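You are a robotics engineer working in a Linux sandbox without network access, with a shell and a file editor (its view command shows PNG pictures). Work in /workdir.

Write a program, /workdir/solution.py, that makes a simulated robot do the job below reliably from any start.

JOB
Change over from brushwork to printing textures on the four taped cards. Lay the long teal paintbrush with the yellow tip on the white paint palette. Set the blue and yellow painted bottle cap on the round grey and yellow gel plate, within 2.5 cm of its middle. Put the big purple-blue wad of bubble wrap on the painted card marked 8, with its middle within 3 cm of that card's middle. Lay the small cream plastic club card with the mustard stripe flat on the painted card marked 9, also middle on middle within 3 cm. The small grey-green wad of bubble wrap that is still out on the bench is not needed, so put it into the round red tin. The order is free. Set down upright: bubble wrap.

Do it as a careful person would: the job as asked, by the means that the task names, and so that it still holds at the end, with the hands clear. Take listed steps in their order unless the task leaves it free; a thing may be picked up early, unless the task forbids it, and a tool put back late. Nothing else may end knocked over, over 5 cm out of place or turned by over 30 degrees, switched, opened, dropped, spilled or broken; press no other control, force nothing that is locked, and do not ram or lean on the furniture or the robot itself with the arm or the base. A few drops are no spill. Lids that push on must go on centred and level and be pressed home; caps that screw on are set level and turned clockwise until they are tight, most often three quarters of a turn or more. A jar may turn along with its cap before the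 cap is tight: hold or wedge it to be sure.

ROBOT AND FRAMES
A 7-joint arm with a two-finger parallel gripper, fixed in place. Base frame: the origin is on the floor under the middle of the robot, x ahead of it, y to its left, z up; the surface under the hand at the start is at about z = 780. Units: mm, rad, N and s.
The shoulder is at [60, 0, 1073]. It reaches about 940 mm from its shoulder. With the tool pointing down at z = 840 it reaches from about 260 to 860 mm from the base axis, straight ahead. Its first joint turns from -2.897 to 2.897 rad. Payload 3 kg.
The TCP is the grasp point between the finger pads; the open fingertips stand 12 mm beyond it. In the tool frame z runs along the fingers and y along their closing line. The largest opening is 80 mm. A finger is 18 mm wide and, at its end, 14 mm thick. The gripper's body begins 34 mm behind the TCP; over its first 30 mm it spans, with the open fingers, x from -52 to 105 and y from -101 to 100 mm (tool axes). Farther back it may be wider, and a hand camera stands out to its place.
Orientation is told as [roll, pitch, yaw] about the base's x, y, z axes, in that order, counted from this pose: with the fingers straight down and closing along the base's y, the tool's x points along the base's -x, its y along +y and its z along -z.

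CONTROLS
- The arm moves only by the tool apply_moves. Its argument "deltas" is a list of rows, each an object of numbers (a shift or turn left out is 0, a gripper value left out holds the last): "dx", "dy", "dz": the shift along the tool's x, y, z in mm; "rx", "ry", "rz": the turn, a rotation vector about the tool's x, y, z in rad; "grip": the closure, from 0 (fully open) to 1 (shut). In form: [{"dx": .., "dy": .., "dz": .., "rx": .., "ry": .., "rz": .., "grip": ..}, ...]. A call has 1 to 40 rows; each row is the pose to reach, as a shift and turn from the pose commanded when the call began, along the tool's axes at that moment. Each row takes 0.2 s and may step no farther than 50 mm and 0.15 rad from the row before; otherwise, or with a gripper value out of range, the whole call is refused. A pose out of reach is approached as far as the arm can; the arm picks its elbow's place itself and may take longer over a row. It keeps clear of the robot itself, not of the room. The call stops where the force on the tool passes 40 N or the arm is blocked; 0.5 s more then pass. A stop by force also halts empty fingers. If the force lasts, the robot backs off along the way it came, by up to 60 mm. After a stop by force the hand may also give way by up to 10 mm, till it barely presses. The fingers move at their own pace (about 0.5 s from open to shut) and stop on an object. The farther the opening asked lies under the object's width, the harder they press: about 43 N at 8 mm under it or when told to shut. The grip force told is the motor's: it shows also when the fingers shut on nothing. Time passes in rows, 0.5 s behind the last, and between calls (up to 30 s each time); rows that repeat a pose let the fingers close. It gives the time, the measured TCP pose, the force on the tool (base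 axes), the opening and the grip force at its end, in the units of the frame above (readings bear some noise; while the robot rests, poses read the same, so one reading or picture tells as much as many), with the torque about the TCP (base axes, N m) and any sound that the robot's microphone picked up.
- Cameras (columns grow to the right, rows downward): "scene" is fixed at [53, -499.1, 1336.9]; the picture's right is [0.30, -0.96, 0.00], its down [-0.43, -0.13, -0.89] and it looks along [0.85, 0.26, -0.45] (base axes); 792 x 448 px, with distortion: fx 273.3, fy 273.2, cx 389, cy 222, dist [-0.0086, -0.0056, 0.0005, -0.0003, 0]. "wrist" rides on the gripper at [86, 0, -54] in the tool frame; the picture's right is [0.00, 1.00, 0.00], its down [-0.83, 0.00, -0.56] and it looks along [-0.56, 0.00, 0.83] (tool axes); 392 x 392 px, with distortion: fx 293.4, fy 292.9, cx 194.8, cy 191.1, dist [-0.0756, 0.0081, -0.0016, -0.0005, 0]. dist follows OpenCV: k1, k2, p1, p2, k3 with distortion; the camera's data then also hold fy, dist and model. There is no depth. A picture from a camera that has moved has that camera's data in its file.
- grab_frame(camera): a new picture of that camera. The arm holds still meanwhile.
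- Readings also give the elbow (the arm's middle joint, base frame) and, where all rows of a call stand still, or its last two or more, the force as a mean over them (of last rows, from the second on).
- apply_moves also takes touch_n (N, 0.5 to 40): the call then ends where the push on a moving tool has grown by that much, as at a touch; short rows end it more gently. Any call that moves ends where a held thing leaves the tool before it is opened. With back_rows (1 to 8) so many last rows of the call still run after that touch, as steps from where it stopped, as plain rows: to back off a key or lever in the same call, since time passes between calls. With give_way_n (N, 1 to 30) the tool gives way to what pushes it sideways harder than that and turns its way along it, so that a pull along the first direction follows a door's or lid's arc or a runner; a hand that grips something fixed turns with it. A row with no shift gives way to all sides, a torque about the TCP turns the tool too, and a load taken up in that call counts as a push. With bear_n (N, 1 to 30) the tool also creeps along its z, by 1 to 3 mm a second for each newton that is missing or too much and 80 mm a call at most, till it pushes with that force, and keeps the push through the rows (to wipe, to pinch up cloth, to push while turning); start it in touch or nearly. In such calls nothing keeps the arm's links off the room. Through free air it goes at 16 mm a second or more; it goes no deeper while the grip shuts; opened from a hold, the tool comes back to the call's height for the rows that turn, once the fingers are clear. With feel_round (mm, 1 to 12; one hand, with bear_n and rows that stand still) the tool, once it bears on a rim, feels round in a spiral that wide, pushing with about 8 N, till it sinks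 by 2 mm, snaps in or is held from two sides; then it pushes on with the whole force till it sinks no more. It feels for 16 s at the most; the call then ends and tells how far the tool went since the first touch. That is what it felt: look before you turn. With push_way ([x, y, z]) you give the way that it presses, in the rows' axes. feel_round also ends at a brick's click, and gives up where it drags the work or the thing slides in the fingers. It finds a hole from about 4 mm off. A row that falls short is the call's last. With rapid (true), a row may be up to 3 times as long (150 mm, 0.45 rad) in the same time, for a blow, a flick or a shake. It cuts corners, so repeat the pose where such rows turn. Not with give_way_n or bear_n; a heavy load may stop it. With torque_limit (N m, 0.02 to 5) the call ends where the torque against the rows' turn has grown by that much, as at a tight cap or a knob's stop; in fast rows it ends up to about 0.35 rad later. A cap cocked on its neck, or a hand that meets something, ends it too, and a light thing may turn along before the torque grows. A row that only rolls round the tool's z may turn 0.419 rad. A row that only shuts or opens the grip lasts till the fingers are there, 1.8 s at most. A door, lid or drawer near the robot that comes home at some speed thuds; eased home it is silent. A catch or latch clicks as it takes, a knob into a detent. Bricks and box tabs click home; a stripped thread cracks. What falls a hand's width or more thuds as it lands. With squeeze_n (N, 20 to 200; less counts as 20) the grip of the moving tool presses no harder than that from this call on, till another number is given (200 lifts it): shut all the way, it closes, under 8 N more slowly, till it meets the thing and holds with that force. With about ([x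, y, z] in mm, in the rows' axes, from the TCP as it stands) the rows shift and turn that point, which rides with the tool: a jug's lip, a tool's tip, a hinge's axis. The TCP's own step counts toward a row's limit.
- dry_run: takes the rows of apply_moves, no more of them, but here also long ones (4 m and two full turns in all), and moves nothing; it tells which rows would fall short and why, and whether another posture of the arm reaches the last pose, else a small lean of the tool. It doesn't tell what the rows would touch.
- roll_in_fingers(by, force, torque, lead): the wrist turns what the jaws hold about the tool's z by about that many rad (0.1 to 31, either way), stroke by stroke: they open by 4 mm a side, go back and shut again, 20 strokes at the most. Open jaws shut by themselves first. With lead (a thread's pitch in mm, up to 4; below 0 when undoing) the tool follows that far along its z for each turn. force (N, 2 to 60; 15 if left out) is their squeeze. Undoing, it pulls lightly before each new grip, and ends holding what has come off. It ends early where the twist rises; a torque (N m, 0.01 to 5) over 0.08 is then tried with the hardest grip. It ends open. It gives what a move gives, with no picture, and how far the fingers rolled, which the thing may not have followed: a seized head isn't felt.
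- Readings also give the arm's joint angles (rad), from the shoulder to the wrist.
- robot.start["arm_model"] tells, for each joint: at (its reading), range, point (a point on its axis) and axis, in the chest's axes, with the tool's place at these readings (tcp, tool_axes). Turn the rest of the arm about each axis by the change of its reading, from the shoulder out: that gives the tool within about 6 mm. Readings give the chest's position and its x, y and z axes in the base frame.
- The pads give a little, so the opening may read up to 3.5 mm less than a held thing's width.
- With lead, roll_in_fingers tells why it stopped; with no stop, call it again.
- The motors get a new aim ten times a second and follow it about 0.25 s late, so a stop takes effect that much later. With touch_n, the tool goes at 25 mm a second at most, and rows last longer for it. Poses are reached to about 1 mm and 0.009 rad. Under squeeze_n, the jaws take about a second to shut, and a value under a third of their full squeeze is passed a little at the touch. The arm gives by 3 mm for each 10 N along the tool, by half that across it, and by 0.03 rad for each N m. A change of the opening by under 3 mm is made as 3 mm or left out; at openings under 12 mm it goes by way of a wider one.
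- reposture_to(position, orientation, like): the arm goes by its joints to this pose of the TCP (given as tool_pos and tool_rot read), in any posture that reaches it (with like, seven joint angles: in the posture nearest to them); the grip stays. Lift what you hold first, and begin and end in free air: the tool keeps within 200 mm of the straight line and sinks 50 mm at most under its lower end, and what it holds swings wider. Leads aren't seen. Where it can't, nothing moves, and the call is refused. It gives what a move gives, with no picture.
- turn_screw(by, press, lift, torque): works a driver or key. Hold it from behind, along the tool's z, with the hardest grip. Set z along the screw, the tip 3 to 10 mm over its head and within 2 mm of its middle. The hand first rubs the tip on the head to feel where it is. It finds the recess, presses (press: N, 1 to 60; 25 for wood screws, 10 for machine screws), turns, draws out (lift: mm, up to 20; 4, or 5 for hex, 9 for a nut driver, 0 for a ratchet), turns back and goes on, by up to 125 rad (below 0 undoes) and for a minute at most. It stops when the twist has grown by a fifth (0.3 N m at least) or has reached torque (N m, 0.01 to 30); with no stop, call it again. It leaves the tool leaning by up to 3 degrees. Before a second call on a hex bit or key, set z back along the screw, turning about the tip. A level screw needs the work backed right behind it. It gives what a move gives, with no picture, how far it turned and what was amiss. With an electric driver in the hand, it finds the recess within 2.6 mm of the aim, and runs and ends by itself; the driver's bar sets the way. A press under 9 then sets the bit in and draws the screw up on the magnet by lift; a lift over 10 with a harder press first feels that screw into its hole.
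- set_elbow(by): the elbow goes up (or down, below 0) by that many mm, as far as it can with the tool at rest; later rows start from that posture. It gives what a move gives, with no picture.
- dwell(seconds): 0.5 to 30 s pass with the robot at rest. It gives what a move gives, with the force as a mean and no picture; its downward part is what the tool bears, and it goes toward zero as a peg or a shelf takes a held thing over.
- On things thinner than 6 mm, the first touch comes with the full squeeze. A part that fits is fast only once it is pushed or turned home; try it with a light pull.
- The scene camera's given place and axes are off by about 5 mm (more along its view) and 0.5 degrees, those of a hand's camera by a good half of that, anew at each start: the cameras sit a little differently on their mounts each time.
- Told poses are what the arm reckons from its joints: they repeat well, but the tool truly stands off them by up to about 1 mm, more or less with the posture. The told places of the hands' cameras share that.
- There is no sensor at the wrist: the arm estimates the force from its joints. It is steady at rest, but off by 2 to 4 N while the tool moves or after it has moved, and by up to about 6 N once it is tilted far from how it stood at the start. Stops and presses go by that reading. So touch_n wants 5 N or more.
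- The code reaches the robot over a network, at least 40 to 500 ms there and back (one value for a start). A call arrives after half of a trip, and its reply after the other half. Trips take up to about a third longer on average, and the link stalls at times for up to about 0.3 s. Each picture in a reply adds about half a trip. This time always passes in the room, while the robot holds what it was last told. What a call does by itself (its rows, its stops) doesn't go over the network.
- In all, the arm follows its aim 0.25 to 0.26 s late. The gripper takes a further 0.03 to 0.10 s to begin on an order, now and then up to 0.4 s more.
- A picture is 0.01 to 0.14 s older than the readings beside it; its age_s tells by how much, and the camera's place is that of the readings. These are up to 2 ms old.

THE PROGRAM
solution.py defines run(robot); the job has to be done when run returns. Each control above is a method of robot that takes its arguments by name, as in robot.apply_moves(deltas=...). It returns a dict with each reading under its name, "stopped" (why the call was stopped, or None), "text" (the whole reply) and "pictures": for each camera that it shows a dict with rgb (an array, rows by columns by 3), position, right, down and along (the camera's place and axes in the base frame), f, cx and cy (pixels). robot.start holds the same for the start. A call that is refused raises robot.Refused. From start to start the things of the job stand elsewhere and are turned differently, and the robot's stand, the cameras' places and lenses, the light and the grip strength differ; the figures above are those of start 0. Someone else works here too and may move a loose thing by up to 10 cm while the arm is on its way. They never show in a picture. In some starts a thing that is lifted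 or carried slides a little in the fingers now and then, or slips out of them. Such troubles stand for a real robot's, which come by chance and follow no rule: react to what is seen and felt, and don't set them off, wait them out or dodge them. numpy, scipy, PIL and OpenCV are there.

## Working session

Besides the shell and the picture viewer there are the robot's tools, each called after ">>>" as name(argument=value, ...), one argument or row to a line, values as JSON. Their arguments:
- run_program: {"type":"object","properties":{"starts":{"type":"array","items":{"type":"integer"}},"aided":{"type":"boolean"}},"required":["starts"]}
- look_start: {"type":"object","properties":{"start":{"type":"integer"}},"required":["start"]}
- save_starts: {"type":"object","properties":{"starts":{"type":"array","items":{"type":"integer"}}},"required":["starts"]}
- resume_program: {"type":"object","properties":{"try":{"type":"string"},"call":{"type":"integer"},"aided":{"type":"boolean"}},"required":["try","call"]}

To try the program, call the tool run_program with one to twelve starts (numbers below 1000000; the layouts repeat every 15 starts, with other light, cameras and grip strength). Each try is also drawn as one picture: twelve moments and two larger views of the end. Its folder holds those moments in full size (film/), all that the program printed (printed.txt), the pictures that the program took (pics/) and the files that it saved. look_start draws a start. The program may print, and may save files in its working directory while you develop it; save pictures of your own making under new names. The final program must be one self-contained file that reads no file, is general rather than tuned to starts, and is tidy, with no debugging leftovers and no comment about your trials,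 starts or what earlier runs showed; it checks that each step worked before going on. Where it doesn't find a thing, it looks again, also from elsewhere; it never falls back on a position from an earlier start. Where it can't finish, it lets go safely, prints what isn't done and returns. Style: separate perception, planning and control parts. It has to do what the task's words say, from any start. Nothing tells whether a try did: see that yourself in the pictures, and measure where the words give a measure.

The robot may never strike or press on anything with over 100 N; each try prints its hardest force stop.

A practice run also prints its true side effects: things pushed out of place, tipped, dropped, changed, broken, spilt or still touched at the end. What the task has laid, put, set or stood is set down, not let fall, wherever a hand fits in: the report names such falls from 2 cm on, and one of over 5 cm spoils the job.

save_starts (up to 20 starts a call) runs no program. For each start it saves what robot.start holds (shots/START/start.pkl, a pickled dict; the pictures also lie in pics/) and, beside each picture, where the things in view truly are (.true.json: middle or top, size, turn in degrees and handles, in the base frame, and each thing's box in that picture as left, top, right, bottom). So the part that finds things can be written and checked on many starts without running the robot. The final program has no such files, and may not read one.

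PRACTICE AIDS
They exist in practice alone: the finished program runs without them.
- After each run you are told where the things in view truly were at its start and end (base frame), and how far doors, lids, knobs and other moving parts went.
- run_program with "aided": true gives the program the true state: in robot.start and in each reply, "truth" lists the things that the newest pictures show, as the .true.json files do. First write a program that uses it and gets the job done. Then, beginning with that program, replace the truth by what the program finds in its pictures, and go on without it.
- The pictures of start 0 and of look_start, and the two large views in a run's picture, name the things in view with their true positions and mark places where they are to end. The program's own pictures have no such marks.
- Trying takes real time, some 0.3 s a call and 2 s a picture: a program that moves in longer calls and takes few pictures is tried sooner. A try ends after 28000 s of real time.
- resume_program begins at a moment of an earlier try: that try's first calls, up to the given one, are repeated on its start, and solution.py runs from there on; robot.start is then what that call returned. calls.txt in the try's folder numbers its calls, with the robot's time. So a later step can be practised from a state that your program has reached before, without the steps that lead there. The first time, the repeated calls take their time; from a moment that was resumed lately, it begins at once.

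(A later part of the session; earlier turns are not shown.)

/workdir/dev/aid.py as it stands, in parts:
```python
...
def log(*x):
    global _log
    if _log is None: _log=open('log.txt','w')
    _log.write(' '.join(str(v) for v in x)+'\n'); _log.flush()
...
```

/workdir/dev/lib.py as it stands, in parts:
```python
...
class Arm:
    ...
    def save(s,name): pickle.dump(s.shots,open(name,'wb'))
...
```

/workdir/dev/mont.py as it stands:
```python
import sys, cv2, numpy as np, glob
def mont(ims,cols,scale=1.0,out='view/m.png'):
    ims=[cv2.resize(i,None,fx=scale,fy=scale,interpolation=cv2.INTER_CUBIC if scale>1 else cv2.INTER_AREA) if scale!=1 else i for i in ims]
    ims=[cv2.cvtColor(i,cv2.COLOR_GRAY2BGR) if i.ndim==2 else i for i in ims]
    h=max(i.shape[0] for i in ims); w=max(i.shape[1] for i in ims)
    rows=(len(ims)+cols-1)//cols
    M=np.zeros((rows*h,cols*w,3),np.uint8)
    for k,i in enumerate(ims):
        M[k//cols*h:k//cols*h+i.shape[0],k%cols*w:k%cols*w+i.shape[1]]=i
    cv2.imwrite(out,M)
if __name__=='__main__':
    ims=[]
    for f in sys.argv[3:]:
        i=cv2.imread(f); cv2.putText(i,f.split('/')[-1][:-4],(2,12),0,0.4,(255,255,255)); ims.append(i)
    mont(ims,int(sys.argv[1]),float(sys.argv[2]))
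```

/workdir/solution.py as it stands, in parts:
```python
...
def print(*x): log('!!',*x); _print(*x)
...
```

```bash
cd /workdir && ls runs/040_start105/pics | head -30; ls runs/040_start105/pics | tail -4; cat runs/040_start105/pics/$(ls runs/040_start105/pics | grep json | sed -n 30p); echo; ls runs/040_start105/film; sed -n 44,60p runs/040_start105/calls.txt; grep -n "" runs/041_start105/log.txt | sed -n 12,45p | cut -c1-200; cat dev/off.py
```

```text
000_scene.json
000_scene.png
000_wrist.json
000_wrist.png
002_wrist.json
002_wrist.png
004_wrist.json
004_wrist.png
007_wrist.json
007_wrist.png
009_wrist.json
009_wrist.png
012_wrist.json
012_wrist.png
014_wrist.json
014_wrist.png
017_wrist.json
017_wrist.png
019_wrist.json
019_wrist.png
022_wrist.json
022_wrist.png
024_wrist.json
024_wrist.png
027_wrist.json
027_wrist.png
029_wrist.json
029_wrist.png
032_wrist.json
032_wrist.png
997_wrist.json
997_wrist.png
999_wrist.json
999_wrist.png
{"position": [378.8, -209.2, 1181.9], "right": [-0.0009, 1.0, -0.0031], "down": [1.0, 0.001, -0.0017], "along": [-0.0017, -0.0031, -1.0], "f": 293.4, "cx": 194.8, "cy": 191.1, "fy": 292.9, "dist": [-0.0756, 0.0081, -0.0016, -0.0005, 0], "model": "radial", "age_s": 0.028}
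00_0s.png
01_74s.png
02_145s.png
03_223s.png
04_357s.png
05_566s.png
06_877s.png
07_1143s.png
08_1406s.png
09_1645s.png
10_2031s.png
11_2381s.png
44 92.0 s grab_frame
45 93.5 s apply_moves
46 93.8 s grab_frame
47 102.8 s reposture_to
48 104.3 s apply_moves
49 104.7 s grab_frame
50 107.3 s apply_moves
51 111.3 s apply_moves
52 114.2 s apply_moves
53 116.4 s apply_moves
54 117.6 s apply_moves
55 118.8 s apply_moves
56 121.0 s apply_moves
57 123.2 s apply_moves
58 124.7 s apply_moves
59 126.1 s apply_moves
60 129.1 s reposture_to
12:== grey-green wad cpu 53
13:  find red tin 5 m4.96 r-32.00 [ 415.8 -171.5  781.6] 0  true [ 416. -172.  780.] -18 err 0.5 t4.0
14:  find grey-green wad 5 m1.91 r0.55 [411.6 321.3 781.6] 0  true [413. 322. 780.] 20 err 1.6 t4.0
15:  options 161 57
16:  plan [412. 321. 834.] [0. 0. 0.] safety 1.00 cost 0.00
17:  plan [ 410. -182.  838.] [  0.   0. -30.] safety 0.20 cost 0.42
18:48 apply [411.7, 320.8, 917.8] [-0.    0.    0.01] F [0.0, -0.1, 0.6] w 80.0 0.1   
19:  find grey-green wad 1 m1.62 r0.00 [407.7 321.3 781.6] 0  true [413. 322. 780.] 20 err 5.3 t1.1
20:50 apply [411.7, 320.9, 918.0] [-0.   -0.    0.01] F [0.0, -0.3, 0.7] w 64.0 0.0   
21:51 apply [411.8, 321.8, 841.6] [ 0. -0.  0.] F [0.0, 0.5, 1.0] w 64.0 0.0 {'touch_n': 8.0}  
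22:52 apply [411.6, 321.6, 834.1] [ 0. -0.  0.] F [-0.7, -0.8, 1.8] w 64.0 0.0 {'touch_n': 6.0}  
23:53 apply [412.0, 321.3, 834.3] [ 0.  0. -0.] F [-1.3, -1.2, 0.8] w 30.4 10.0 {'squeeze_n': 20}  
24:      * green[409.0, 324.0, 818.0] y45.0 t5 was [413.0, 323.0, 817.0]
25:54 apply [412.4, 321.5, 834.8] [ 0.  0. -0.] F [-1.1, -0.4, 2.2] w 22.9 5.1 {'squeeze_n': 20}  
26:55 apply [412.3, 321.1, 835.8] [ 0.01 -0.   -0.  ] F [-0.3, -0.4, 2.5] w 20.3 15.6 {'squeeze_n': 20}  
27:56 apply [412.6, 321.1, 835.8] [ 0.01  0.   -0.  ] F [0.1, -0.4, 4.9] w 20.1 16.8 {'squeeze_n': 20}  
28:      * green[406.0, 323.0, 876.0] y61.0 t9 was [408.0, 324.0, 818.0]
29:57 apply [411.9, 320.4, 893.6] [ 0.  0. -0.] F [-0.7, -0.6, 0.0] w 18.4 17.5   
30:      * green[406.0, 323.0, 1014.0] y61.0 t9 was [406.0, 323.0, 876.0]
31:      * green[406.0, -178.0, 1014.0] y32.0 t9 was [406.0, 323.0, 1014.0]
32:      * green[407.0, -177.0, 904.0] y32.0 t9 was [406.0, -178.0, 1014.0]
33:61 apply [410.4, -181.1, 921.9] [ 0.    0.   -0.52] F [-0.4, -0.2, 0.5] w 18.3 17.1   
34:      * green[406.0, -177.0, 828.0] y32.0 t9 was [407.0, -177.0, 904.0]
35:62 apply [409.7, -181.7, 846.1] [ 0.    0.   -0.52] F [0.7, -1.1, 0.9] w 18.3 17.1 {'touch_n': 7}  
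36:      * green[406.0, -177.0, 824.0] y32.0 t9 was [406.0, -177.0, 828.0]
37:63 apply [410.1, -182.0, 841.2] [ 0.    0.   -0.52] F [1.3, 0.6, 0.7] w 18.3 17.0 {'touch_n': 5} stopped in row 9: the force on the tool changed by as much a 
38:      * green[410.0, -181.0, 821.0] y29.0 t0 was [406.0, -177.0, 824.0]
39:64 apply [410.1, -181.9, 841.1] [ 0.    0.   -0.52] F [1.3, 0.6, 0.4] w 46.3 0.1   
40:65 apply [409.8, -182.0, 911.0] [ 0.    0.   -0.52] F [0.6, -1.1, 0.5] w 46.3 0.0   
41:66 apply [409.8, -181.9, 910.7] [ 0.    0.   -0.52] F [0.8, -1.0, 0.5] w 46.3 0.2   
42:  find grey-green wad 5 m1.55 r0.06 [ 407.1 -181.   781.6] 0  true [ 410. -181.  784.] 29 err 2.9 t3.2
43:  find red tin 5 m4.87 r-0.85 [ 415.5 -171.3  781.6] 0  true [ 416. -172.  780.] -18 err 0.8 t3.8
44:== paintbrush cpu 80
45:  find palette 5 m4.96 r-1.90 [673.8 246.7 781.6] 1  true [675. 247. 782.] 1 err 1.3 t3.3
import sys,pickle,time,glob,re,os
sys.path.insert(0,'/workdir/dev'); os.chdir('/workdir')
exec(''.join(open(f).read() for f in sorted(glob.glob('src/[a-f]_*.py'))))
from mont import mont
NAMES={BRUSH:'round paintbrush',CAP:'large painted bottle cap',BIG_WAD:'blue bubble wrap wad',SMALL_WAD:'green bubble wrap wad',CLUB_CARD:'plastic club card',PALETTE:'paint palette',GEL_PLATE:'round gel plate',TIN:'red scrap tin',CARD_8:'number 8 card',CARD_9:'number 9 card'}
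KINDS={k.name:k for k in NAMES}
np.set_printoptions(suppress=True,precision=2,linewidth=170)
def true_thing(kind,T):
    t=T.get(NAMES[kind])
    if not t: return None
    c=np.array(t.get('centre',t.get('top')),float)
    if t.get('foot_top_z'): c[2]=t['foot_top_z'][0]+(2 if kind is BRUSH else 0)
    return Thing(kind,c,np.radians(t['yaw']+(90 if kind is PALETTE else 0)))
class Rec:
    def __init__(s,d):
        s.dir=d; r=pickle.load(open(d+'/rec.pkl','rb')); s.shots=r['shots']; s.looks=r['looks']; s.start=int(d.split('start')[-1]); s._v={}
        s.mount=np.zeros(6); s.tint=np.ones(3,np.float32); c=d+'/cal.pkl'
        if os.path.exists(c): s.mount,s.level=pickle.load(open(c,'rb'))
        else: s.mount,s.level=calibrate(s.views(s.looks[0]['views'])); pickle.dump((s.mount,s.level),open(c,'wb'))
        s.tint=white_balance(s.views(s.looks[0]['views']))
        s.kin=Kinematics(pickle.load(open(f'shots/{s.start%15}/start.pkl','rb')))
    def views(s,ids):
        vs=[View(s.shots[i]['pic'],s.shots[i]['w']).correct(s.mount) for i in ids]
        for v in vs: v.gains=s.tint
        return vs
    def look(s,L): return Look(s.views(L['views']),s.level)
    def truth(s,L): return s.shots[L['views'][-1]]['truth']
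    def of(s,kind,n=None): return [L for L in s.looks if L['kind']==kind.name and (n is None or len(L['views'])==n)]
def bgr(a): return np.clip(a,0,255).astype(np.uint8)[...,::-1].copy()
def up(a): return a[::-1,::-1].copy()
def heat(a,lo,hi): return cv2.applyColorMap(np.clip((a-lo)/(hi-lo)*255,0,255).astype(np.uint8),cv2.COLORMAP_TURBO)
```

```bash
cd /workdir && cat > dev/probe.py <<'EOF'
from PIL import Image
def run(robot):
    s=robot.start
    print({k:s.get(k) for k in ('tool_pos','tool_rot','width','finger_force','stopped')})
    for cam in ('wrist','scene'):
        o=robot.grab_frame(camera=cam); Image.fromarray(o['pictures'][cam]['rgb']).save(cam+'_probe.png')
        for t in o.get('truth') or []:
            if t['name'] in ('green bubble wrap wad','large painted bottle cap'): print(cam,t['name'],t.get('centre'),t.get('yaw'),t.get('tilt'))
EOF
cp dev/probe.py solution.py; awk '{print $1,$2,$4}' runs/040_start105/calls.txt | awk 'NR>1{printf "%s:%s(%.1f) ", $1, substr($3,1,1), $2-p} {p=$2}' | cut -c1-7000 | sed 's/[0-9]*:g([0-9.]*) /g /g' | fold -w 220
```

```text
g 3:r(2.2) g 5:r(2.9) g 7:r(2.3) g 9:r(2.6) g 11:r(2.0) g 13:r(2.7) g 15:r(1.9) g 17:r(3.1) g 19:r(1.9) g 21:r(2.6) g 23:r(3.0) g 25:r(2.7) g 27:r(33.3) g 29:a(1.4) g 31:a(1.4) g 33:a(1.4) g 35:a(1.4) g 37:r(10.3) g 39:a
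(1.4) g 41:a(1.4) g 43:a(1.3) g 45:a(1.5) g 47:r(9.0) 48:a(1.5) g 50:a(2.6) 51:a(4.0) 52:a(2.9) 53:a(2.2) 54:a(1.2) 55:a(1.2) 56:a(2.2) 57:a(2.2) 58:a(1.5) 59:a(1.4) 60:r(3.0) g 62:a(1.4) g 64:a(1.4) g 66:a(1.4) g 68:a(1
.4) g 70:r(8.6) g 72:a(1.4) g 74:a(1.4) g 76:a(1.4) g 78:a(1.3) g 80:r(4.8) g 82:a(2.2) g 84:a(1.4) g 86:a(1.4) g 88:a(1.6) g 90:r(9.4) g 92:a(2.2) g 94:a(1.4) g 96:a(1.4) g 98:a(1.4) g 100:r(5.3) 101:a(1.6) g 103:a(3.0)
 104:a(4.0) 105:a(2.9) 106:a(2.8) 107:a(1.3) 108:a(1.2) 109:a(1.8) 110:a(1.5) 111:a(2.6) 112:a(1.4) 113:r(2.4) g 115:a(1.6) g 117:a(2.1) g 119:a(1.6) g 121:a(1.4) g 123:r(11.6) g 125:a(2.1) g 127:a(1.4) g 129:a(1.4) g 13
1:a(1.3) g 133:r(5.1) g 135:a(1.4) g 137:a(1.4) g 139:a(1.4) g 141:a(1.4) g 143:r(8.5) g 145:a(1.4) g 147:a(1.6) g 149:a(1.5) g 151:a(1.4) g 153:r(5.7) 154:a(1.6) g 156:a(2.8) 157:a(4.0) 158:a(2.7) 159:a(2.4) 160:a(1.5) 
161:a(1.2) 162:a(1.4) 163:a(1.5) 164:a(1.8) 165:a(1.5) 166:r(2.2) g 168:a(2.2) g 170:a(1.7) g 172:a(1.4) g 174:a(1.6) g 176:r(8.2) g 178:a(1.6) g 180:a(1.6) g 182:a(1.4) g 184:a(1.5) g 186:r(12.4) 187:a(1.6) g 189:a(4.8)
 190:a(4.1) 191:a(4.2) 192:a(1.0) 193:a(2.2) 194:a(2.0) 195:a(2.4) 196:r(3.2) 197:a(2.1) 198:a(4.1) 199:a(3.9) 200:a(1.0) 201:a(1.4) 202:a(2.1) 203:a(1.2) 204:a(1.6) 205:a(1.7) 206:r(2.2) g 208:a(1.4) g 210:a(1.5) g 212:
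a(1.4) g 214:a(1.6) g 216:r(10.9) g 218:a(1.8) g 220:a(1.7) g 222:a(1.4) g 224:a(1.8) g 226:r(14.8) g 228:a(1.4) g 230:a(1.3) g 232:a(2.1) g 234:a(2.2) g 236:r(12.5) 237:a(1.4) g 239:a(3.1) 240:a(4.0) 241:a(2.8) 242:a(2.
3) 243:a(1.3) 244:a(1.2) 245:a(2.0) 246:a(2.1) 247:r(3.6) 248:a(1.8) 249:a(4.1) 250:a(3.7) 251:a(1.5) 252:a(2.0) 253:a(1.2) 254:a(2.3) 255:a(2.0) 256:r(3.0) g 258:a(1.6) g 260:a(1.9) g 262:a(1.4) g 264:a(1.8) g 266:r(11.
8) g 268:a(1.8) g 270:a(2.4) g 272:a(1.4) g 274:a(1.5) g 276:r(12.2) g 278:a(2.2) g 280:a(2.2) g 282:a(1.4) g 284:a(2.1) g 286:r(7.6) 287:a(1.7) g 289:a(2.9) 290:a(4.1) 291:a(4.5) 292:a(1.0) 293:a(1.9) 294:a(2.0) 295:a(2
.5) 296:r(4.1) 297:a(1.6) 298:a(1.1) 299:a(1.8) 300:r(1.8) g 302:a(1.5) g 304:a(1.9) g 306:a(1.4) g 308:a(1.6) g 310:r(10.0) g 312:a(1.7) g 314:a(2.4) g 316:a(2.1) g 318:a(1.6) g 320:r(9.4) g 322:r(2.6) g 324:r(2.3) g 32
6:r(2.4) g 328:r(2.6) g 330:r(2.1) g 332:r(3.0) g 334:r(2.1) g 336:r(2.5) g 338:r(1.9) g 340:r(1.9) g 342:r(2.2) g 344:r(2.0) g 346:r(6.3) 347:a(1.5) g 349:a(1.7) 350:a(1.3) 351:a(1.3) 352:a(1.4) 353:r(2.3) g 355:a(2.3) 
g 357:a(1.5) g 359:a(2.2) g 361:a(2.1) g 363:r(10.7) g 365:a(1.3) g 367:a(1.4) g 369:a(1.5) g 371:a(1.4) g 373:r(7.0) g 375:r(2.5) g 377:r(2.4) g 379:r(2.2) g 381:r(1.9) g 383:r(2.7) g 385:r(2.0) g 387:r(3.1) g 389:r(1.9
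) g 391:r(2.6) g 393:r(1.7) g 395:r(2.9) g 397:r(2.8) g 399:r(2.5) 400:a(2.4) g 402:a(2.4) 403:a(4.1) 404:a(2.2) 405:a(1.2) 406:a(1.9) 407:a(1.4) 408:r(2.7) g 410:a(1.5) g 412:a(1.5) g 414:a(1.4) g 416:a(1.4) g 418:r(9.9
) g 420:a(1.4) g 422:a(1.4) g 424:a(1.4) g 426:a(1.3) g 428:r(6.5) 429:a(1.0) g 431:a(8.0) 432:r(1.9) 433:a(1.7) g 435:a(3.0) 436:a(1.7) 437:a(1.2) 438:r(2.3) g 440:a(1.5) g 442:a(1.4) g 444:a(1.4) g 446:a(1.4) g 448:r(8
.8) g 450:a(1.4) g 452:a(1.4) g 454:a(1.4) g 456:a(1.4) g 458:r(6.0) 459:a(1.0) g 461:a(8.2) 462:r(2.0) 463:a(1.6) g 465:a(3.0) 466:a(4.0) 467:a(4.1) 468:a(1.9) 469:a(6.0) 470:a(5.5) 471:a(1.0) 472:a(1.4) 473:a(1.6) 474:
a(1.5) 475:a(2.0) 476:a(2.0) 477:r(3.7) 478:a(1.8) 479:a(4.0) 480:a(4.4) 481:a(1.0) 482:a(1.4) 483:a(4.4) 484:a(1.8) 485:a(1.3) 486:a(1.6) 487:a(1.6) 488:r(2.6) g 490:a(1.6) g 492:a(2.5) g 494:a(1.5) g 496:a(1.9) g 498:r
(6.3) g 500:a(1.5) g 502:a(1.8) g 504:a(2.1) g 506:a(1.5) g 508:r(8.2) g 510:a(1.6) g 512:a(2.5) g 514:a(2.2) g 516:a(1.6) g 518:r(8.7) g 520:a(1.4) g 522:a(1.5) g 524:a(1.3) g 526:a(1.6) g 528:r(4.9) g 530:a(1.4) g 532:
a(1.5) g 534:a(1.4) g 536:a(1.4) g 538:r(10.6) g 540:a(1.4) g 542:a(1.4) g 544:a(2.2) g 546:a(1.6) g 548:r(7.9) g 550:a(1.4) g 552:a(1.4) g 554:a(1.3) g 556:a(1.4) g 558:r(5.4) 559:a(1.6) g 561:a(2.9) 562:a(4.1) 563:a(3.
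1) 564:a(2.5) 565:a(1.2) 566:a(1.2) 567:a(2.0) 568:a(2.3) 569:r(4.2) 570:a(2.1) 571:a(1.4) 572:a(1.3) 573:a(1.5) 574:r(3.2) g 576:a(1.4) g 578:a(1.4) g 580:a(1.4) g 582:a(1.4) g 584:r(11.2) g 586:a(2.1) g 588:a(1.4) g 59
0:a(2.2) g 592:a(1.5) g 594:r(6.6) g 596:a(2.2) g 598:a(1.4) g 600:a(1.4) g 602:a(1.6) g 604:r(7.9) g 606:a(1.4) g 608:a(1.4) g 610:a(1.4) g 612:a(1.4) g 614:r(6.1) g 616:a(1.4) g 618:a(1.4) g 620:a(1.4) g 622:a(1.4) g 6
24:r(12.5) g 626:a(2.4) g 628:a(2.3) g 630:a(1.4) g 632:a(1.4) g 634:r(9.1) g 636:a(1.4) g 638:a(1.3) g 640:a(2.2) g 642:a(1.4) g 644:r(7.6) 645:a(1.7) 646:g(0.
```

>>> resume_program(
  try="040_start105",
  call=56,
  aided=true,
)

```text
start 105: the program ran to its end; ended at 122 s after 2 calls; force stops 0; side effects: wrap green is still touched; picture: runs/042_start105/film.png
truly, at the start (base frame, mm): round paintbrush middle [682.0, 92.0, 787.0], turned 75.0 degrees; paint palette middle [675.0, 247.0, 788.0], turned -89.0 degrees; large painted bottle cap middle [449.0, 432.0, 784.0], turned -19.0 degrees; round gel plate middle [824.0, 265.0, 784.0], turned -90.0 degrees; blue bubble wrap wad middle [470.0, 161.0, 823.0], turned -89.0 degrees; number 8 card top [825.0, 93.0, 782.0], turned -90.0 degrees; green bubble wrap wad middle [413.0, 322.0, 817.0], turned 20.0 degrees; red scrap tin middle [416.0, -172.0, 819.0], turned -18.0 degrees; plastic club card middle [380.0, 137.0, 797.0], turned -90.0 degrees; number 9 card top [728.0, -62.0, 782.0], turned -90.0 degrees; purple stencil middle [470.0, -175.0, 845.0], turned -1.0 degrees; grey bubble wrap wad middle [425.0, -131.0, 821.0], turned -12.0 degrees; teal pliers middle [471.0, 67.0, 784.0], turned -105.0 degrees; pliers handle middle [487.0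, 82.0, 784.0], turned to 4.4 degrees (shut 0.0, open 40.0)
truly, at the end (base frame, mm): round paintbrush middle [682.0, 92.0, 787.0], turned 75.0 degrees; paint palette middle [675.0, 247.0, 788.0], turned -89.0 degrees; large painted bottle cap middle [449.0, 432.0, 784.0], turned -19.0 degrees; round gel plate middle [824.0, 265.0, 784.0], turned -90.0 degrees; blue bubble wrap wad middle [470.0, 161.0, 823.0], turned -89.0 degrees; number 8 card top [825.0, 93.0, 782.0], turned -90.0 degrees; green bubble wrap wad middle [403.0, 322.0, 872.0], turned 65.0 degrees; plastic club card middle [380.0, 137.0, 797.0], turned -90.0 degrees; number 9 card top [728.0, -62.0, 782.0], turned -90.0 degrees; black marker middle [553.0, 302.0, 788.0], turned -137.0 degrees; ochre paint tube cap middle [613.0, 360.0, 799.0], turned 118.0 degrees; white paper scrap middle [604.0, 404.0, 780.0], its own corners [[570.0, 409.0, 780.0], [578.0, 344.0, 780.0], [633.0, 420.0, 780.0], [633.0, 447.0, 780.0]], 100% lying open; black ink pad lid middle [593.0, 476.0, 794.0], turned -138.0 degrees; black ink pad middle [593.0, 476.0, 787.0], turned -138.0 degrees; ochre paint tube middle [657.0, 384.0, 791.0], turned 118.0 degrees; pliers handle middle [487.0, 82.0, 784.0], turned to 4.4 degrees (shut 0.0, open 40.0)
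truly, parts that move: pliers handle turns from 0 (shut) to 40 (open) degrees: 4.4 at the start, 4.4 to 4.4 on the way, 4.4 at the end; water mister pump slides from 0 (shut) to 6 (open) mm: -0 at the start, -0 to -0 on the way, -0 at the end
{'tool_pos': [411.8, 322.3, 893.5], 'tool_rot': [0.0, 0.007, 0.0], 'width': 17.3, 'finger_force': 17.7, 'stopped': None}
wrist large painted bottle cap [449.0, 432.0, 784.0] -19.0 0
wrist green bubble wrap wad [403.0, 322.0, 872.0] 65.0 14
scene large painted bottle cap [449.0, 432.0, 784.0] -19.0 0
scene green bubble wrap wad [403.0, 322.0, 872.0] 65.0 14
```

```bash
cd /workdir && python3 - <<'EOF'
import cv2,numpy as np
ims=[cv2.imread(f) for f in ('runs/040_start105/pics/049_wrist.png','runs/042_start105/wrist_probe.png','runs/040_start105/pics/102_wrist.png','runs/040_start105/pics/155_wrist.png')]
cv2.imwrite('view/m.png',np.vstack([np.hstack([cv2.resize(i,None,fx=1.5,fy=1.5) for i in ims[k:k+2]]) for k in (0,2)]))
EOF
python3 - <<'EOF'
import glob,re
# all grips on the green wad in logged runs: final widths, offsets, tilt
for f in sorted(glob.glob('/workdir/runs/0[2-4]*/log.txt')):
    L=open(f).read().split('\n'); cur=None; ws=[]; last=None; fin=None
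    for i,l in enumerate(L):
        if l.startswith('=='): cur=l.split(' cpu')[0][3:]; ws=[]
        if cur and 'wad' in cur:
            m=re.search(r'^\d+ apply (\[.*?\]) (\[.*?\]) F .* w ([\d.]+) ([\d.]+) (.*)',l)
            if m and 'squeeze' in l: ws.append(float(m[3])); fin=m
            elif m and ws:
                t=L[i-1] if '*' in L[i-1] else ''
                if 'grey' in cur: print(f.split('/')[3],cur[:6],ws,'->',m[3],m[4],m[1],m[2],t.strip()[:45],'SLIP' if any('slipped' in x for x in L[i:i+8]) else '')
                ws=[]
EOF
```

```text
020_start39 grey-g [29.0, 25.4, 25.4] -> 25.4 18.2 [494.1, 150.2, 893.0] [0.   0.14 2.44] * green[496.0, 149.0, 877.0] y105.0 t0 was [4 
020_start47 grey-g [27.6, 21.3, 21.0] -> 19.2 15.9 [207.6, 596.8, 892.1] [-0.  0. -0.] * green[217.0, 594.0, 875.0] y-124.0 t8 was [ 
020_start48 grey-g [22.1, 21.4] -> 21.4 18.0 [505.3, 506.2, 892.7] [0.   0.14 0.  ] * green[501.0, 506.0, 877.0] y119.0 t4 was [5 
020_start53 grey-g [21.5, 21.1] -> 21.1 16.9 [302.3, 282.6, 892.6] [ 0.    0.   -2.28] * green[303.0, 284.0, 878.0] y-19.0 t1 was [3 
022_start54 grey-g [29.9, 25.8, 25.8] -> 25.8 17.1 [496.2, 150.1, 892.4] [0.   0.14 2.44] * green[496.0, 150.0, 878.0] y105.0 t0 was [4 
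022_start55 grey-g [18.9, 18.8] -> 2.9 0.0 [425.5, 235.4, 893.5] [ 0. -0.  0.] * green[421.0, 232.0, 817.0] y-98.0 t1 was [4 SLIP
022_start55 grey-g [18.6, 18.6] -> 17.9 18.9 [421.1, 236.1, 893.7] [0.   0.   0.52] * green[420.0, 234.0, 877.0] y-86.0 t3 was [4 
022_start56 grey-g [29.6, 26.5, 26.5] -> 26.0 15.8 [261.3, 416.5, 892.6] [ 0.   -0.14  0.  ] * green[259.0, 416.0, 875.0] y-173.0 t6 was [ 
022_start57 grey-g [23.1, 22.1, 22.1] -> 22.1 15.1 [304.2, 428.1, 891.8] [0. 0. 0.] * green[300.0, 428.0, 877.0] y118.0 t1 was [3 
022_start58 grey-g [20.2, 19.8] -> 19.0 16.9 [218.0, 269.6, 891.6] [ 0.    0.   -1.57] * green[216.0, 263.0, 876.0] y150.0 t10 was [ 
022_start59 grey-g [25.1, 20.2, 20.2] -> 20.2 17.1 [454.9, 579.3, 892.6] [-0.   -0.14  0.  ] * green[467.0, 580.0, 877.0] y-72.0 t0 was [4 
032_start39 grey-g [24.1, 20.8, 20.8] -> 20.8 16.8 [493.9, 149.0, 891.8] [-0.   -0.14 -0.17] * green[495.0, 148.0, 877.0] y101.0 t1 was [4 
032_start55 grey-g [19.7, 19.5] -> 19.5 18.2 [424.5, 233.1, 890.2] [-0.   -0.14  0.  ] * green[422.0, 232.0, 877.0] y-96.0 t2 was [4 
032_start60 grey-g [28.0, 26.9, 26.9] -> 17.6 15.6 [411.1, 320.1, 892.2] [ 0. -0.  0.] * green[407.0, 322.0, 871.0] y60.0 t12 was [4 
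032_start61 grey-g [23.0, 21.1, 21.1] -> 21.1 16.4 [322.7, 481.0, 892.6] [ 0.   -0.    0.52] * green[324.0, 482.0, 877.0] y-38.0 t0 was [3 
032_start62 grey-g [29.3, 20.9, 20.6] -> 18.8 15.6 [208.9, 595.4, 892.3] [-0.    0.01  0.01] * green[217.0, 593.0, 876.0] y-119.0 t10 was  
032_start64 grey-g [20.3, 19.0, 19.0] -> 19.0 16.2 [336.2, 445.4, 893.3] [-0.   -0.28 -0.  ] * green[336.0, 447.0, 878.0] y84.0 t1 was [33 
032_start64 grey-g [19.8, 19.0] -> 19.0 15.7 [337.0, 445.4, 893.7] [ 0.   -0.28 -0.  ] * green[337.0, 447.0, 878.0] y83.0 t1 was [33 
032_start64 grey-g [22.1, 19.8, 19.8] -> 19.8 14.9 [337.2, 442.9, 893.5] [ 0.   -0.27  2.45] * green[332.0, 446.0, 878.0] y53.0 t7 was [33 
032_start64 grey-g [20.0, 19.0, 19.0] -> 19.0 15.3 [329.6, 445.1, 893.9] [-0.   -0.28  0.  ] * green[325.0, 447.0, 877.0] y67.0 t2 was [32 
034_start65 grey-g [27.0, 25.9, 25.9] -> 25.9 17.3 [346.1, 363.9, 858.7] [0.   0.86 0.39] * green[331.0, 359.0, 856.0] y110.0 t91 was [ 
034_start65 grey-g [19.4, 18.7] -> 18.6 15.1 [334.3, 362.4, 892.8] [-0.   -0.01  0.  ] * green[333.0, 361.0, 876.0] y-115.0 t2 was [ 
034_start65 grey-g [50.6, 43.2, 40.3, 40.3] -> 40.5 15.8 [426.8, 161.8, 896.8] [ 0.   -0.56  1.4 ] * blue[432.0, 163.0, 884.0] y-98.0 t2 was [43 
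034_start66 grey-g [15.2, 15.0] -> 15.0 19.5 [332.4, 422.7, 859.3] [0.   0.86 1.5 ] * green[330.0, 395.0, 859.0] y179.0 t93 was [ 
034_start66 grey-g [25.3, 20.7, 20.7] -> 20.7 17.6 [331.7, 411.3, 893.7] [ 0. -0.  0.] * green[333.0, 411.0, 877.0] y-68.0 t1 was [3 
034_start66 grey-g [44.4, 39.2, 38.9] -> 39.2 17.1 [439.1, 286.4, 897.9] [ 0.   -0.55  1.23] * blue[435.0, 284.0, 884.0] y53.0 t3 was [436 
034_start67 grey-g [19.0, 18.7] -> 18.7 16.9 [227.8, 309.9, 859.1] [-0.    0.86  1.66] * green[228.0, 295.0, 859.0] y-170.0 t93 was  
034_start67 grey-g [20.5, 18.2, 18.2] -> 18.2 18.7 [231.4, 299.6, 892.3] [0.   0.14 1.05] * green[232.0, 297.0, 876.0] y-50.0 t1 was [2 
034_start67 grey-g [42.4, 36.9, 34.8, 34.8] -> 34.8 16.3 [458.9, 301.9, 896.6] [ 0.   -0.56  0.17] * blue[445.0, 300.0, 883.0] y-35.0 t1 was [44 
035_start65 grey-g [27.8, 25.6, 25.6] -> 25.6 16.6 [341.3, 366.9, 858.9] [0.   0.86 0.34] * green[326.0, 362.0, 855.0] y94.0 t95 was [3 
035_start65 grey-g [20.8, 18.9, 18.9] -> 18.9 15.2 [327.3, 361.7, 892.3] [ 0.  0. -0.] * green[327.0, 361.0, 877.0] y-112.0 t2 was [ 
035_start65 grey-g [50.2, 43.0, 40.3, 40.3] -> 40.3 16.1 [427.5, 162.4, 896.9] [-0.   -0.56  1.4 ] * blue[432.0, 163.0, 884.0] y-98.0 t2 was [43 
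035_start67 grey-g [19.8, 19.8] -> 19.8 17.7 [227.6, 314.3, 858.2] [0.   0.86 1.48] * green[226.0, 300.0, 859.0] y178.0 t91 was [ 
035_start67 grey-g [19.0, 18.2] -> 18.2 17.7 [227.5, 300.7, 892.2] [-0.   -0.14 -1.92] * green[229.0, 300.0, 877.0] y-43.0 t2 was [2 
035_start67 grey-g [42.4, 38.0, 37.2] -> 37.2 17.2 [457.5, 300.4, 895.5] [ 0.   -0.56  1.22] * blue[460.0, 309.0, 884.0] y-17.0 t3 was [46 
035_start68 grey-g [25.8, 23.7, 23.7] -> 23.7 18.4 [309.7, 286.1, 865.0] [ 0.    0.77 -0.57] * green[295.0, 296.0, 855.0] y20.0 t97 was [2 
035_start68 grey-g [25.8, 25.5] -> 25.5 17.6 [296.9, 288.9, 891.8] [-0.   -0.14 -3.14] * green[299.0, 289.0, 877.0] y-9.0 t3 was [29 
035_start68 grey-g [45.3, 41.1, 41.1] -> 41.1 18.7 [524.7, 296.8, 895.3] [-0.   -0.56  0.  ] * blue[523.0, 293.0, 883.0] y-171.0 t0 was [5 
035_start69 grey-g [12.1, 11.7] -> 11.7 19.3 [490.3, 131.7, 866.2] [-0.    0.94  2.41] * green[511.0, 111.0, 859.0] y-132.0 t94 was  
035_start69 grey-g [28.3, 25.0, 25.0] -> 25.0 19.6 [505.4, 129.2, 892.7] [ 0.   -0.14 -0.  ] * green[505.0, 130.0, 876.0] y139.0 t0 was [5 
035_start69 grey-g [48.1, 41.0, 36.4, 36.3] -> 36.3 18.3 [612.0, 114.6, 896.0] [-0.   -0.56  0.  ] * blue[618.0, 115.0, 883.0] y-78.0 t3 was [61 
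036_start65 grey-g [20.6, 18.6, 18.6] -> 18.4 16.7 [339.9, 374.6, 894.3] [-0.    0.13  0.  ] * green[341.0, 374.0, 878.0] y-114.0 t7 was [ 
036_start67 grey-g [19.8, 18.7, 18.7] -> 18.7 17.1 [227.5, 312.3, 893.0] [ 0.   -0.14 -2.09] * green[228.0, 311.0, 878.0] y-39.0 t1 was [2 
036_start68 grey-g [21.9, 19.8, 19.8] -> 19.8 18.7 [303.6, 281.6, 892.5] [-0.   0.  -2.1] * green[304.0, 282.0, 878.0] y-19.0 t1 was [3 
036_start70 grey-g [20.5, 19.0, 19.0] -> 19.0 17.4 [423.7, 230.5, 893.0] [ 0.   -0.14  0.  ] * green[423.0, 229.0, 877.0] y-96.0 t1 was [4 
036_start71 grey-g [28.6, 25.6, 25.6] -> 25.6 18.3 [258.0, 417.3, 892.5] [-0. -0.  0.] * green[258.0, 417.0, 876.0] y-180.0 t4 was [ 
036_start72 grey-g [24.9, 21.0, 21.0] -> 21.0 17.2 [303.3, 427.2, 893.2] [-0.  0.  0.] * green[302.0, 427.0, 878.0] y113.0 t2 was [3 
037_start65 grey-g [18.9, 18.6] -> 18.6 15.5 [339.5, 373.9, 894.7] [0. 0. 0.] * green[340.0, 373.0, 878.0] y-112.0 t2 was [ 
037_start71 grey-g [30.4, 25.7, 25.4] -> 25.4 17.0 [258.3, 417.1, 892.5] [-0.  0. -0.] * green[257.0, 417.0, 876.0] y175.0 t2 was [2 
037_start72 grey-g [24.9, 21.3, 21.3] -> 21.3 17.8 [302.7, 427.7, 893.1] [ 0.   -0.   -0.01] * green[301.0, 428.0, 878.0] y113.0 t2 was [3 
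037_start73 grey-g [26.0, 25.3] -> 25.3 18.0 [215.9, 267.9, 893.0] [-0.   -0.   -1.05] * green[216.0, 267.0, 877.0] y113.0 t0 was [2 
038_start67 grey-g [19.5, 17.7, 17.7] -> 17.7 18.9 [229.6, 313.2, 895.3] [-0.   -0.14 -1.92] * green[230.0, 311.0, 877.0] y-40.0 t1 was [2 
038_start71 grey-g [29.5, 25.7, 25.6] -> 25.0 18.1 [258.1, 416.9, 893.0] [0. 0. 0.] * green[257.0, 417.0, 876.0] y176.0 t5 was [2 
038_start72 grey-g [23.8, 21.0, 21.0] -> 21.0 17.6 [302.8, 428.0, 893.4] [0. 0. 0.] * green[301.0, 428.0, 877.0] y114.0 t2 was [3 
038_start73 grey-g [19.8, 18.7, 18.7] -> 18.5 18.0 [215.7, 267.7, 892.3] [0.01 0.14 1.05] * green[214.0, 268.0, 876.0] y122.0 t2 was [2 
041_start105 grey-g [30.4, 22.9, 20.3, 20.1] -> 18.4 17.5 [411.9, 320.4, 893.6] [ 0.  0. -0.] * green[406.0, 323.0, 876.0] y61.0 t9 was [40 
```

View /workdir/view/m.png

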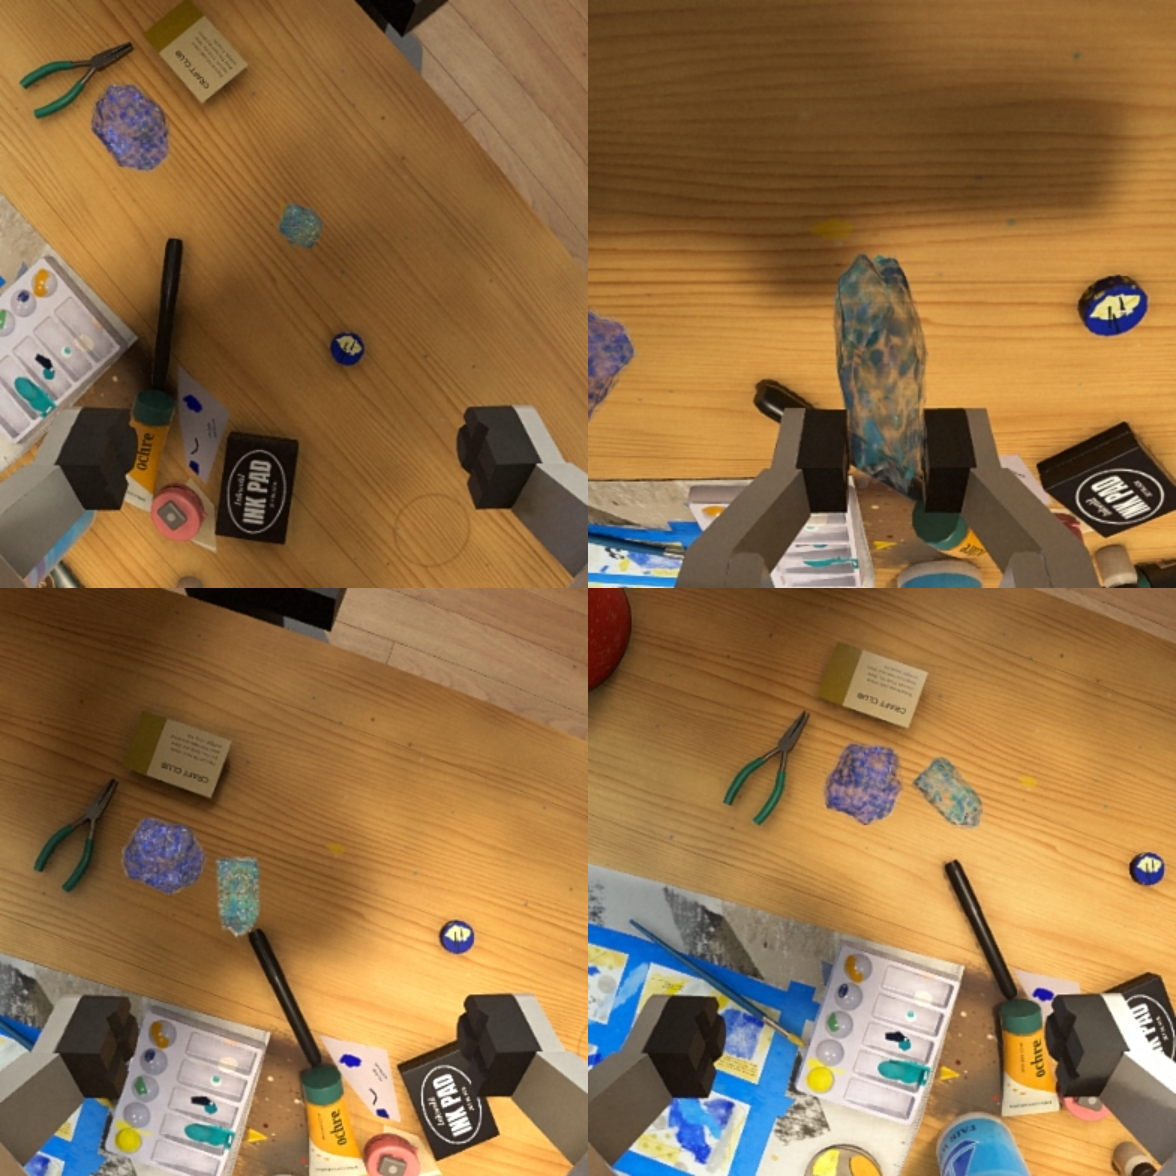

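>>> resume_program(
  try="040_start105",
  call=404,
  aided=true,
)

```text
start 105: the program ran to its end; ended at 764 s after 2 calls; force stops 0; side effects: paint cap tipped; palette is still touched; paint cap was dropped, not set down; picture: runs/043_start105/film.png
truly, at the start (base frame, mm): round paintbrush middle [682.0, 92.0, 787.0], turned 75.0 degrees; paint palette middle [675.0, 247.0, 788.0], turned -89.0 degrees; large painted bottle cap middle [449.0, 432.0, 784.0], turned -19.0 degrees; round gel plate middle [824.0, 265.0, 784.0], turned -90.0 degrees; blue bubble wrap wad middle [470.0, 161.0, 823.0], turned -89.0 degrees; number 8 card top [825.0, 93.0, 782.0], turned -90.0 degrees; green bubble wrap wad middle [413.0, 322.0, 817.0], turned 20.0 degrees; red scrap tin middle [416.0, -172.0, 819.0], turned -18.0 degrees; plastic club card middle [380.0, 137.0, 797.0], turned -90.0 degrees; number 9 card top [728.0, -62.0, 782.0], turned -90.0 degrees; purple stencil middle [470.0, -175.0, 845.0], turned -1.0 degrees; grey bubble wrap wad middle [425.0, -131.0, 821.0], turned -12.0 degrees; teal pliers middle [471.0, 67.0, 784.0], turned -105.0 degrees; pliers handle middle [487.0, 82.0, 784.0], turned to 4.4 degrees (shut 0.0, open 40.0)
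truly, at the end (base frame, mm): round paintbrush middle [676.0, 247.0, 798.0], turned 1.0 degrees; paint palette middle [676.0, 247.0, 788.0], turned -89.0 degrees; large painted bottle cap middle [859.0, 252.0, 791.0], turned -22.0 degrees; round gel plate middle [824.0, 265.0, 784.0], turned -90.0 degrees; green bubble wrap wad middle [574.0, 187.0, 793.0], turned 178.0 degrees; red scrap tin middle [416.0, -172.0, 819.0], turned -18.0 degrees; plastic club card middle [380.0, 137.0, 797.0], turned -90.0 degrees; water mug middle [771.0, 368.0, 843.0], turned -10.0 degrees; left tape strip middle [789.0, 170.0, 782.0], turned -90.0 degrees; script stamp middle [893.0, 332.0, 792.0], turned -34.0 degrees; ochre paint tube middle [657.0, 384.0, 791.0], turned 118.0 degrees; ochre paint tube cap middle [613.0, 360.0, 799.0], turned 118.0 degrees; paint pouch middle [826.0, 459.0, 790.0], turned -3.0 degrees; punch button middle [662.0, 443.0, 808.0], slid to -0.0 (shut 0.0, open 4.0); pink paper punch middle [666.0, 448.0, 791.0], turned 0.0 degrees; white paper scrap middle [604.0, 404.0, 780.0], its own corners [[570.0, 409.0, 780.0], [578.0, 344.0, 780.0], [633.0, 420.0, 780.0], [633.0, 447.0, 780.0]], 100% lying open
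truly, parts that move: pliers handle turns from 0 (shut) to 40 (open) degrees: 4.4 at the start, 4.4 to 4.4 on the way, 4.4 at the end; water mister pump slides from 0 (shut) to 6 (open) mm: -0 at the start, -0 to -0 on the way, -0 at the end; punch button slides from 0 (shut) to 4 (open) mm: -0 at the start, -0 to -0 on the way, -0 at the end
{'tool_pos': [764.2, 276.7, 808.4], 'tool_rot': [0.006, -0.47, 1.216], 'width': 44.9, 'finger_force': 0.0, 'stopped': "stopped in row 6: the force on the tool changed by as much as was asked; the commanded pose now lies on the row's line, as far along as the tool got"}
wrist large painted bottle cap [859.0, 252.0, 791.0] -22.0 162
scene large painted bottle cap [859.0, 252.0, 791.0] -22.0 162
scene green bubble wrap wad [574.0, 187.0, 793.0] 178.0 102
```

```bash
cd /workdir && cp dev/final_v1.py solution.py
python3 - <<'EOF'
import cv2,numpy as np,glob
fs=['301','354','401','409','430','434']
ims=[]
for n in fs:
    i=cv2.imread(f'/workdir/runs/040_start105/pics/{n}_wrist.png')
    if i is None: print('no',n); i=np.zeros((392,392,3),np.uint8)
    cv2.putText(i,n,(5,20),0,.7,(0,0,255),2); ims.append(cv2.resize(i,None,fx=1.25,fy=1.25))
cv2.imwrite('/workdir/view/m.png',np.vstack([np.hstack(ims[k:k+3]) for k in (0,3)]))
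EOF
```

```text
(no output)
```

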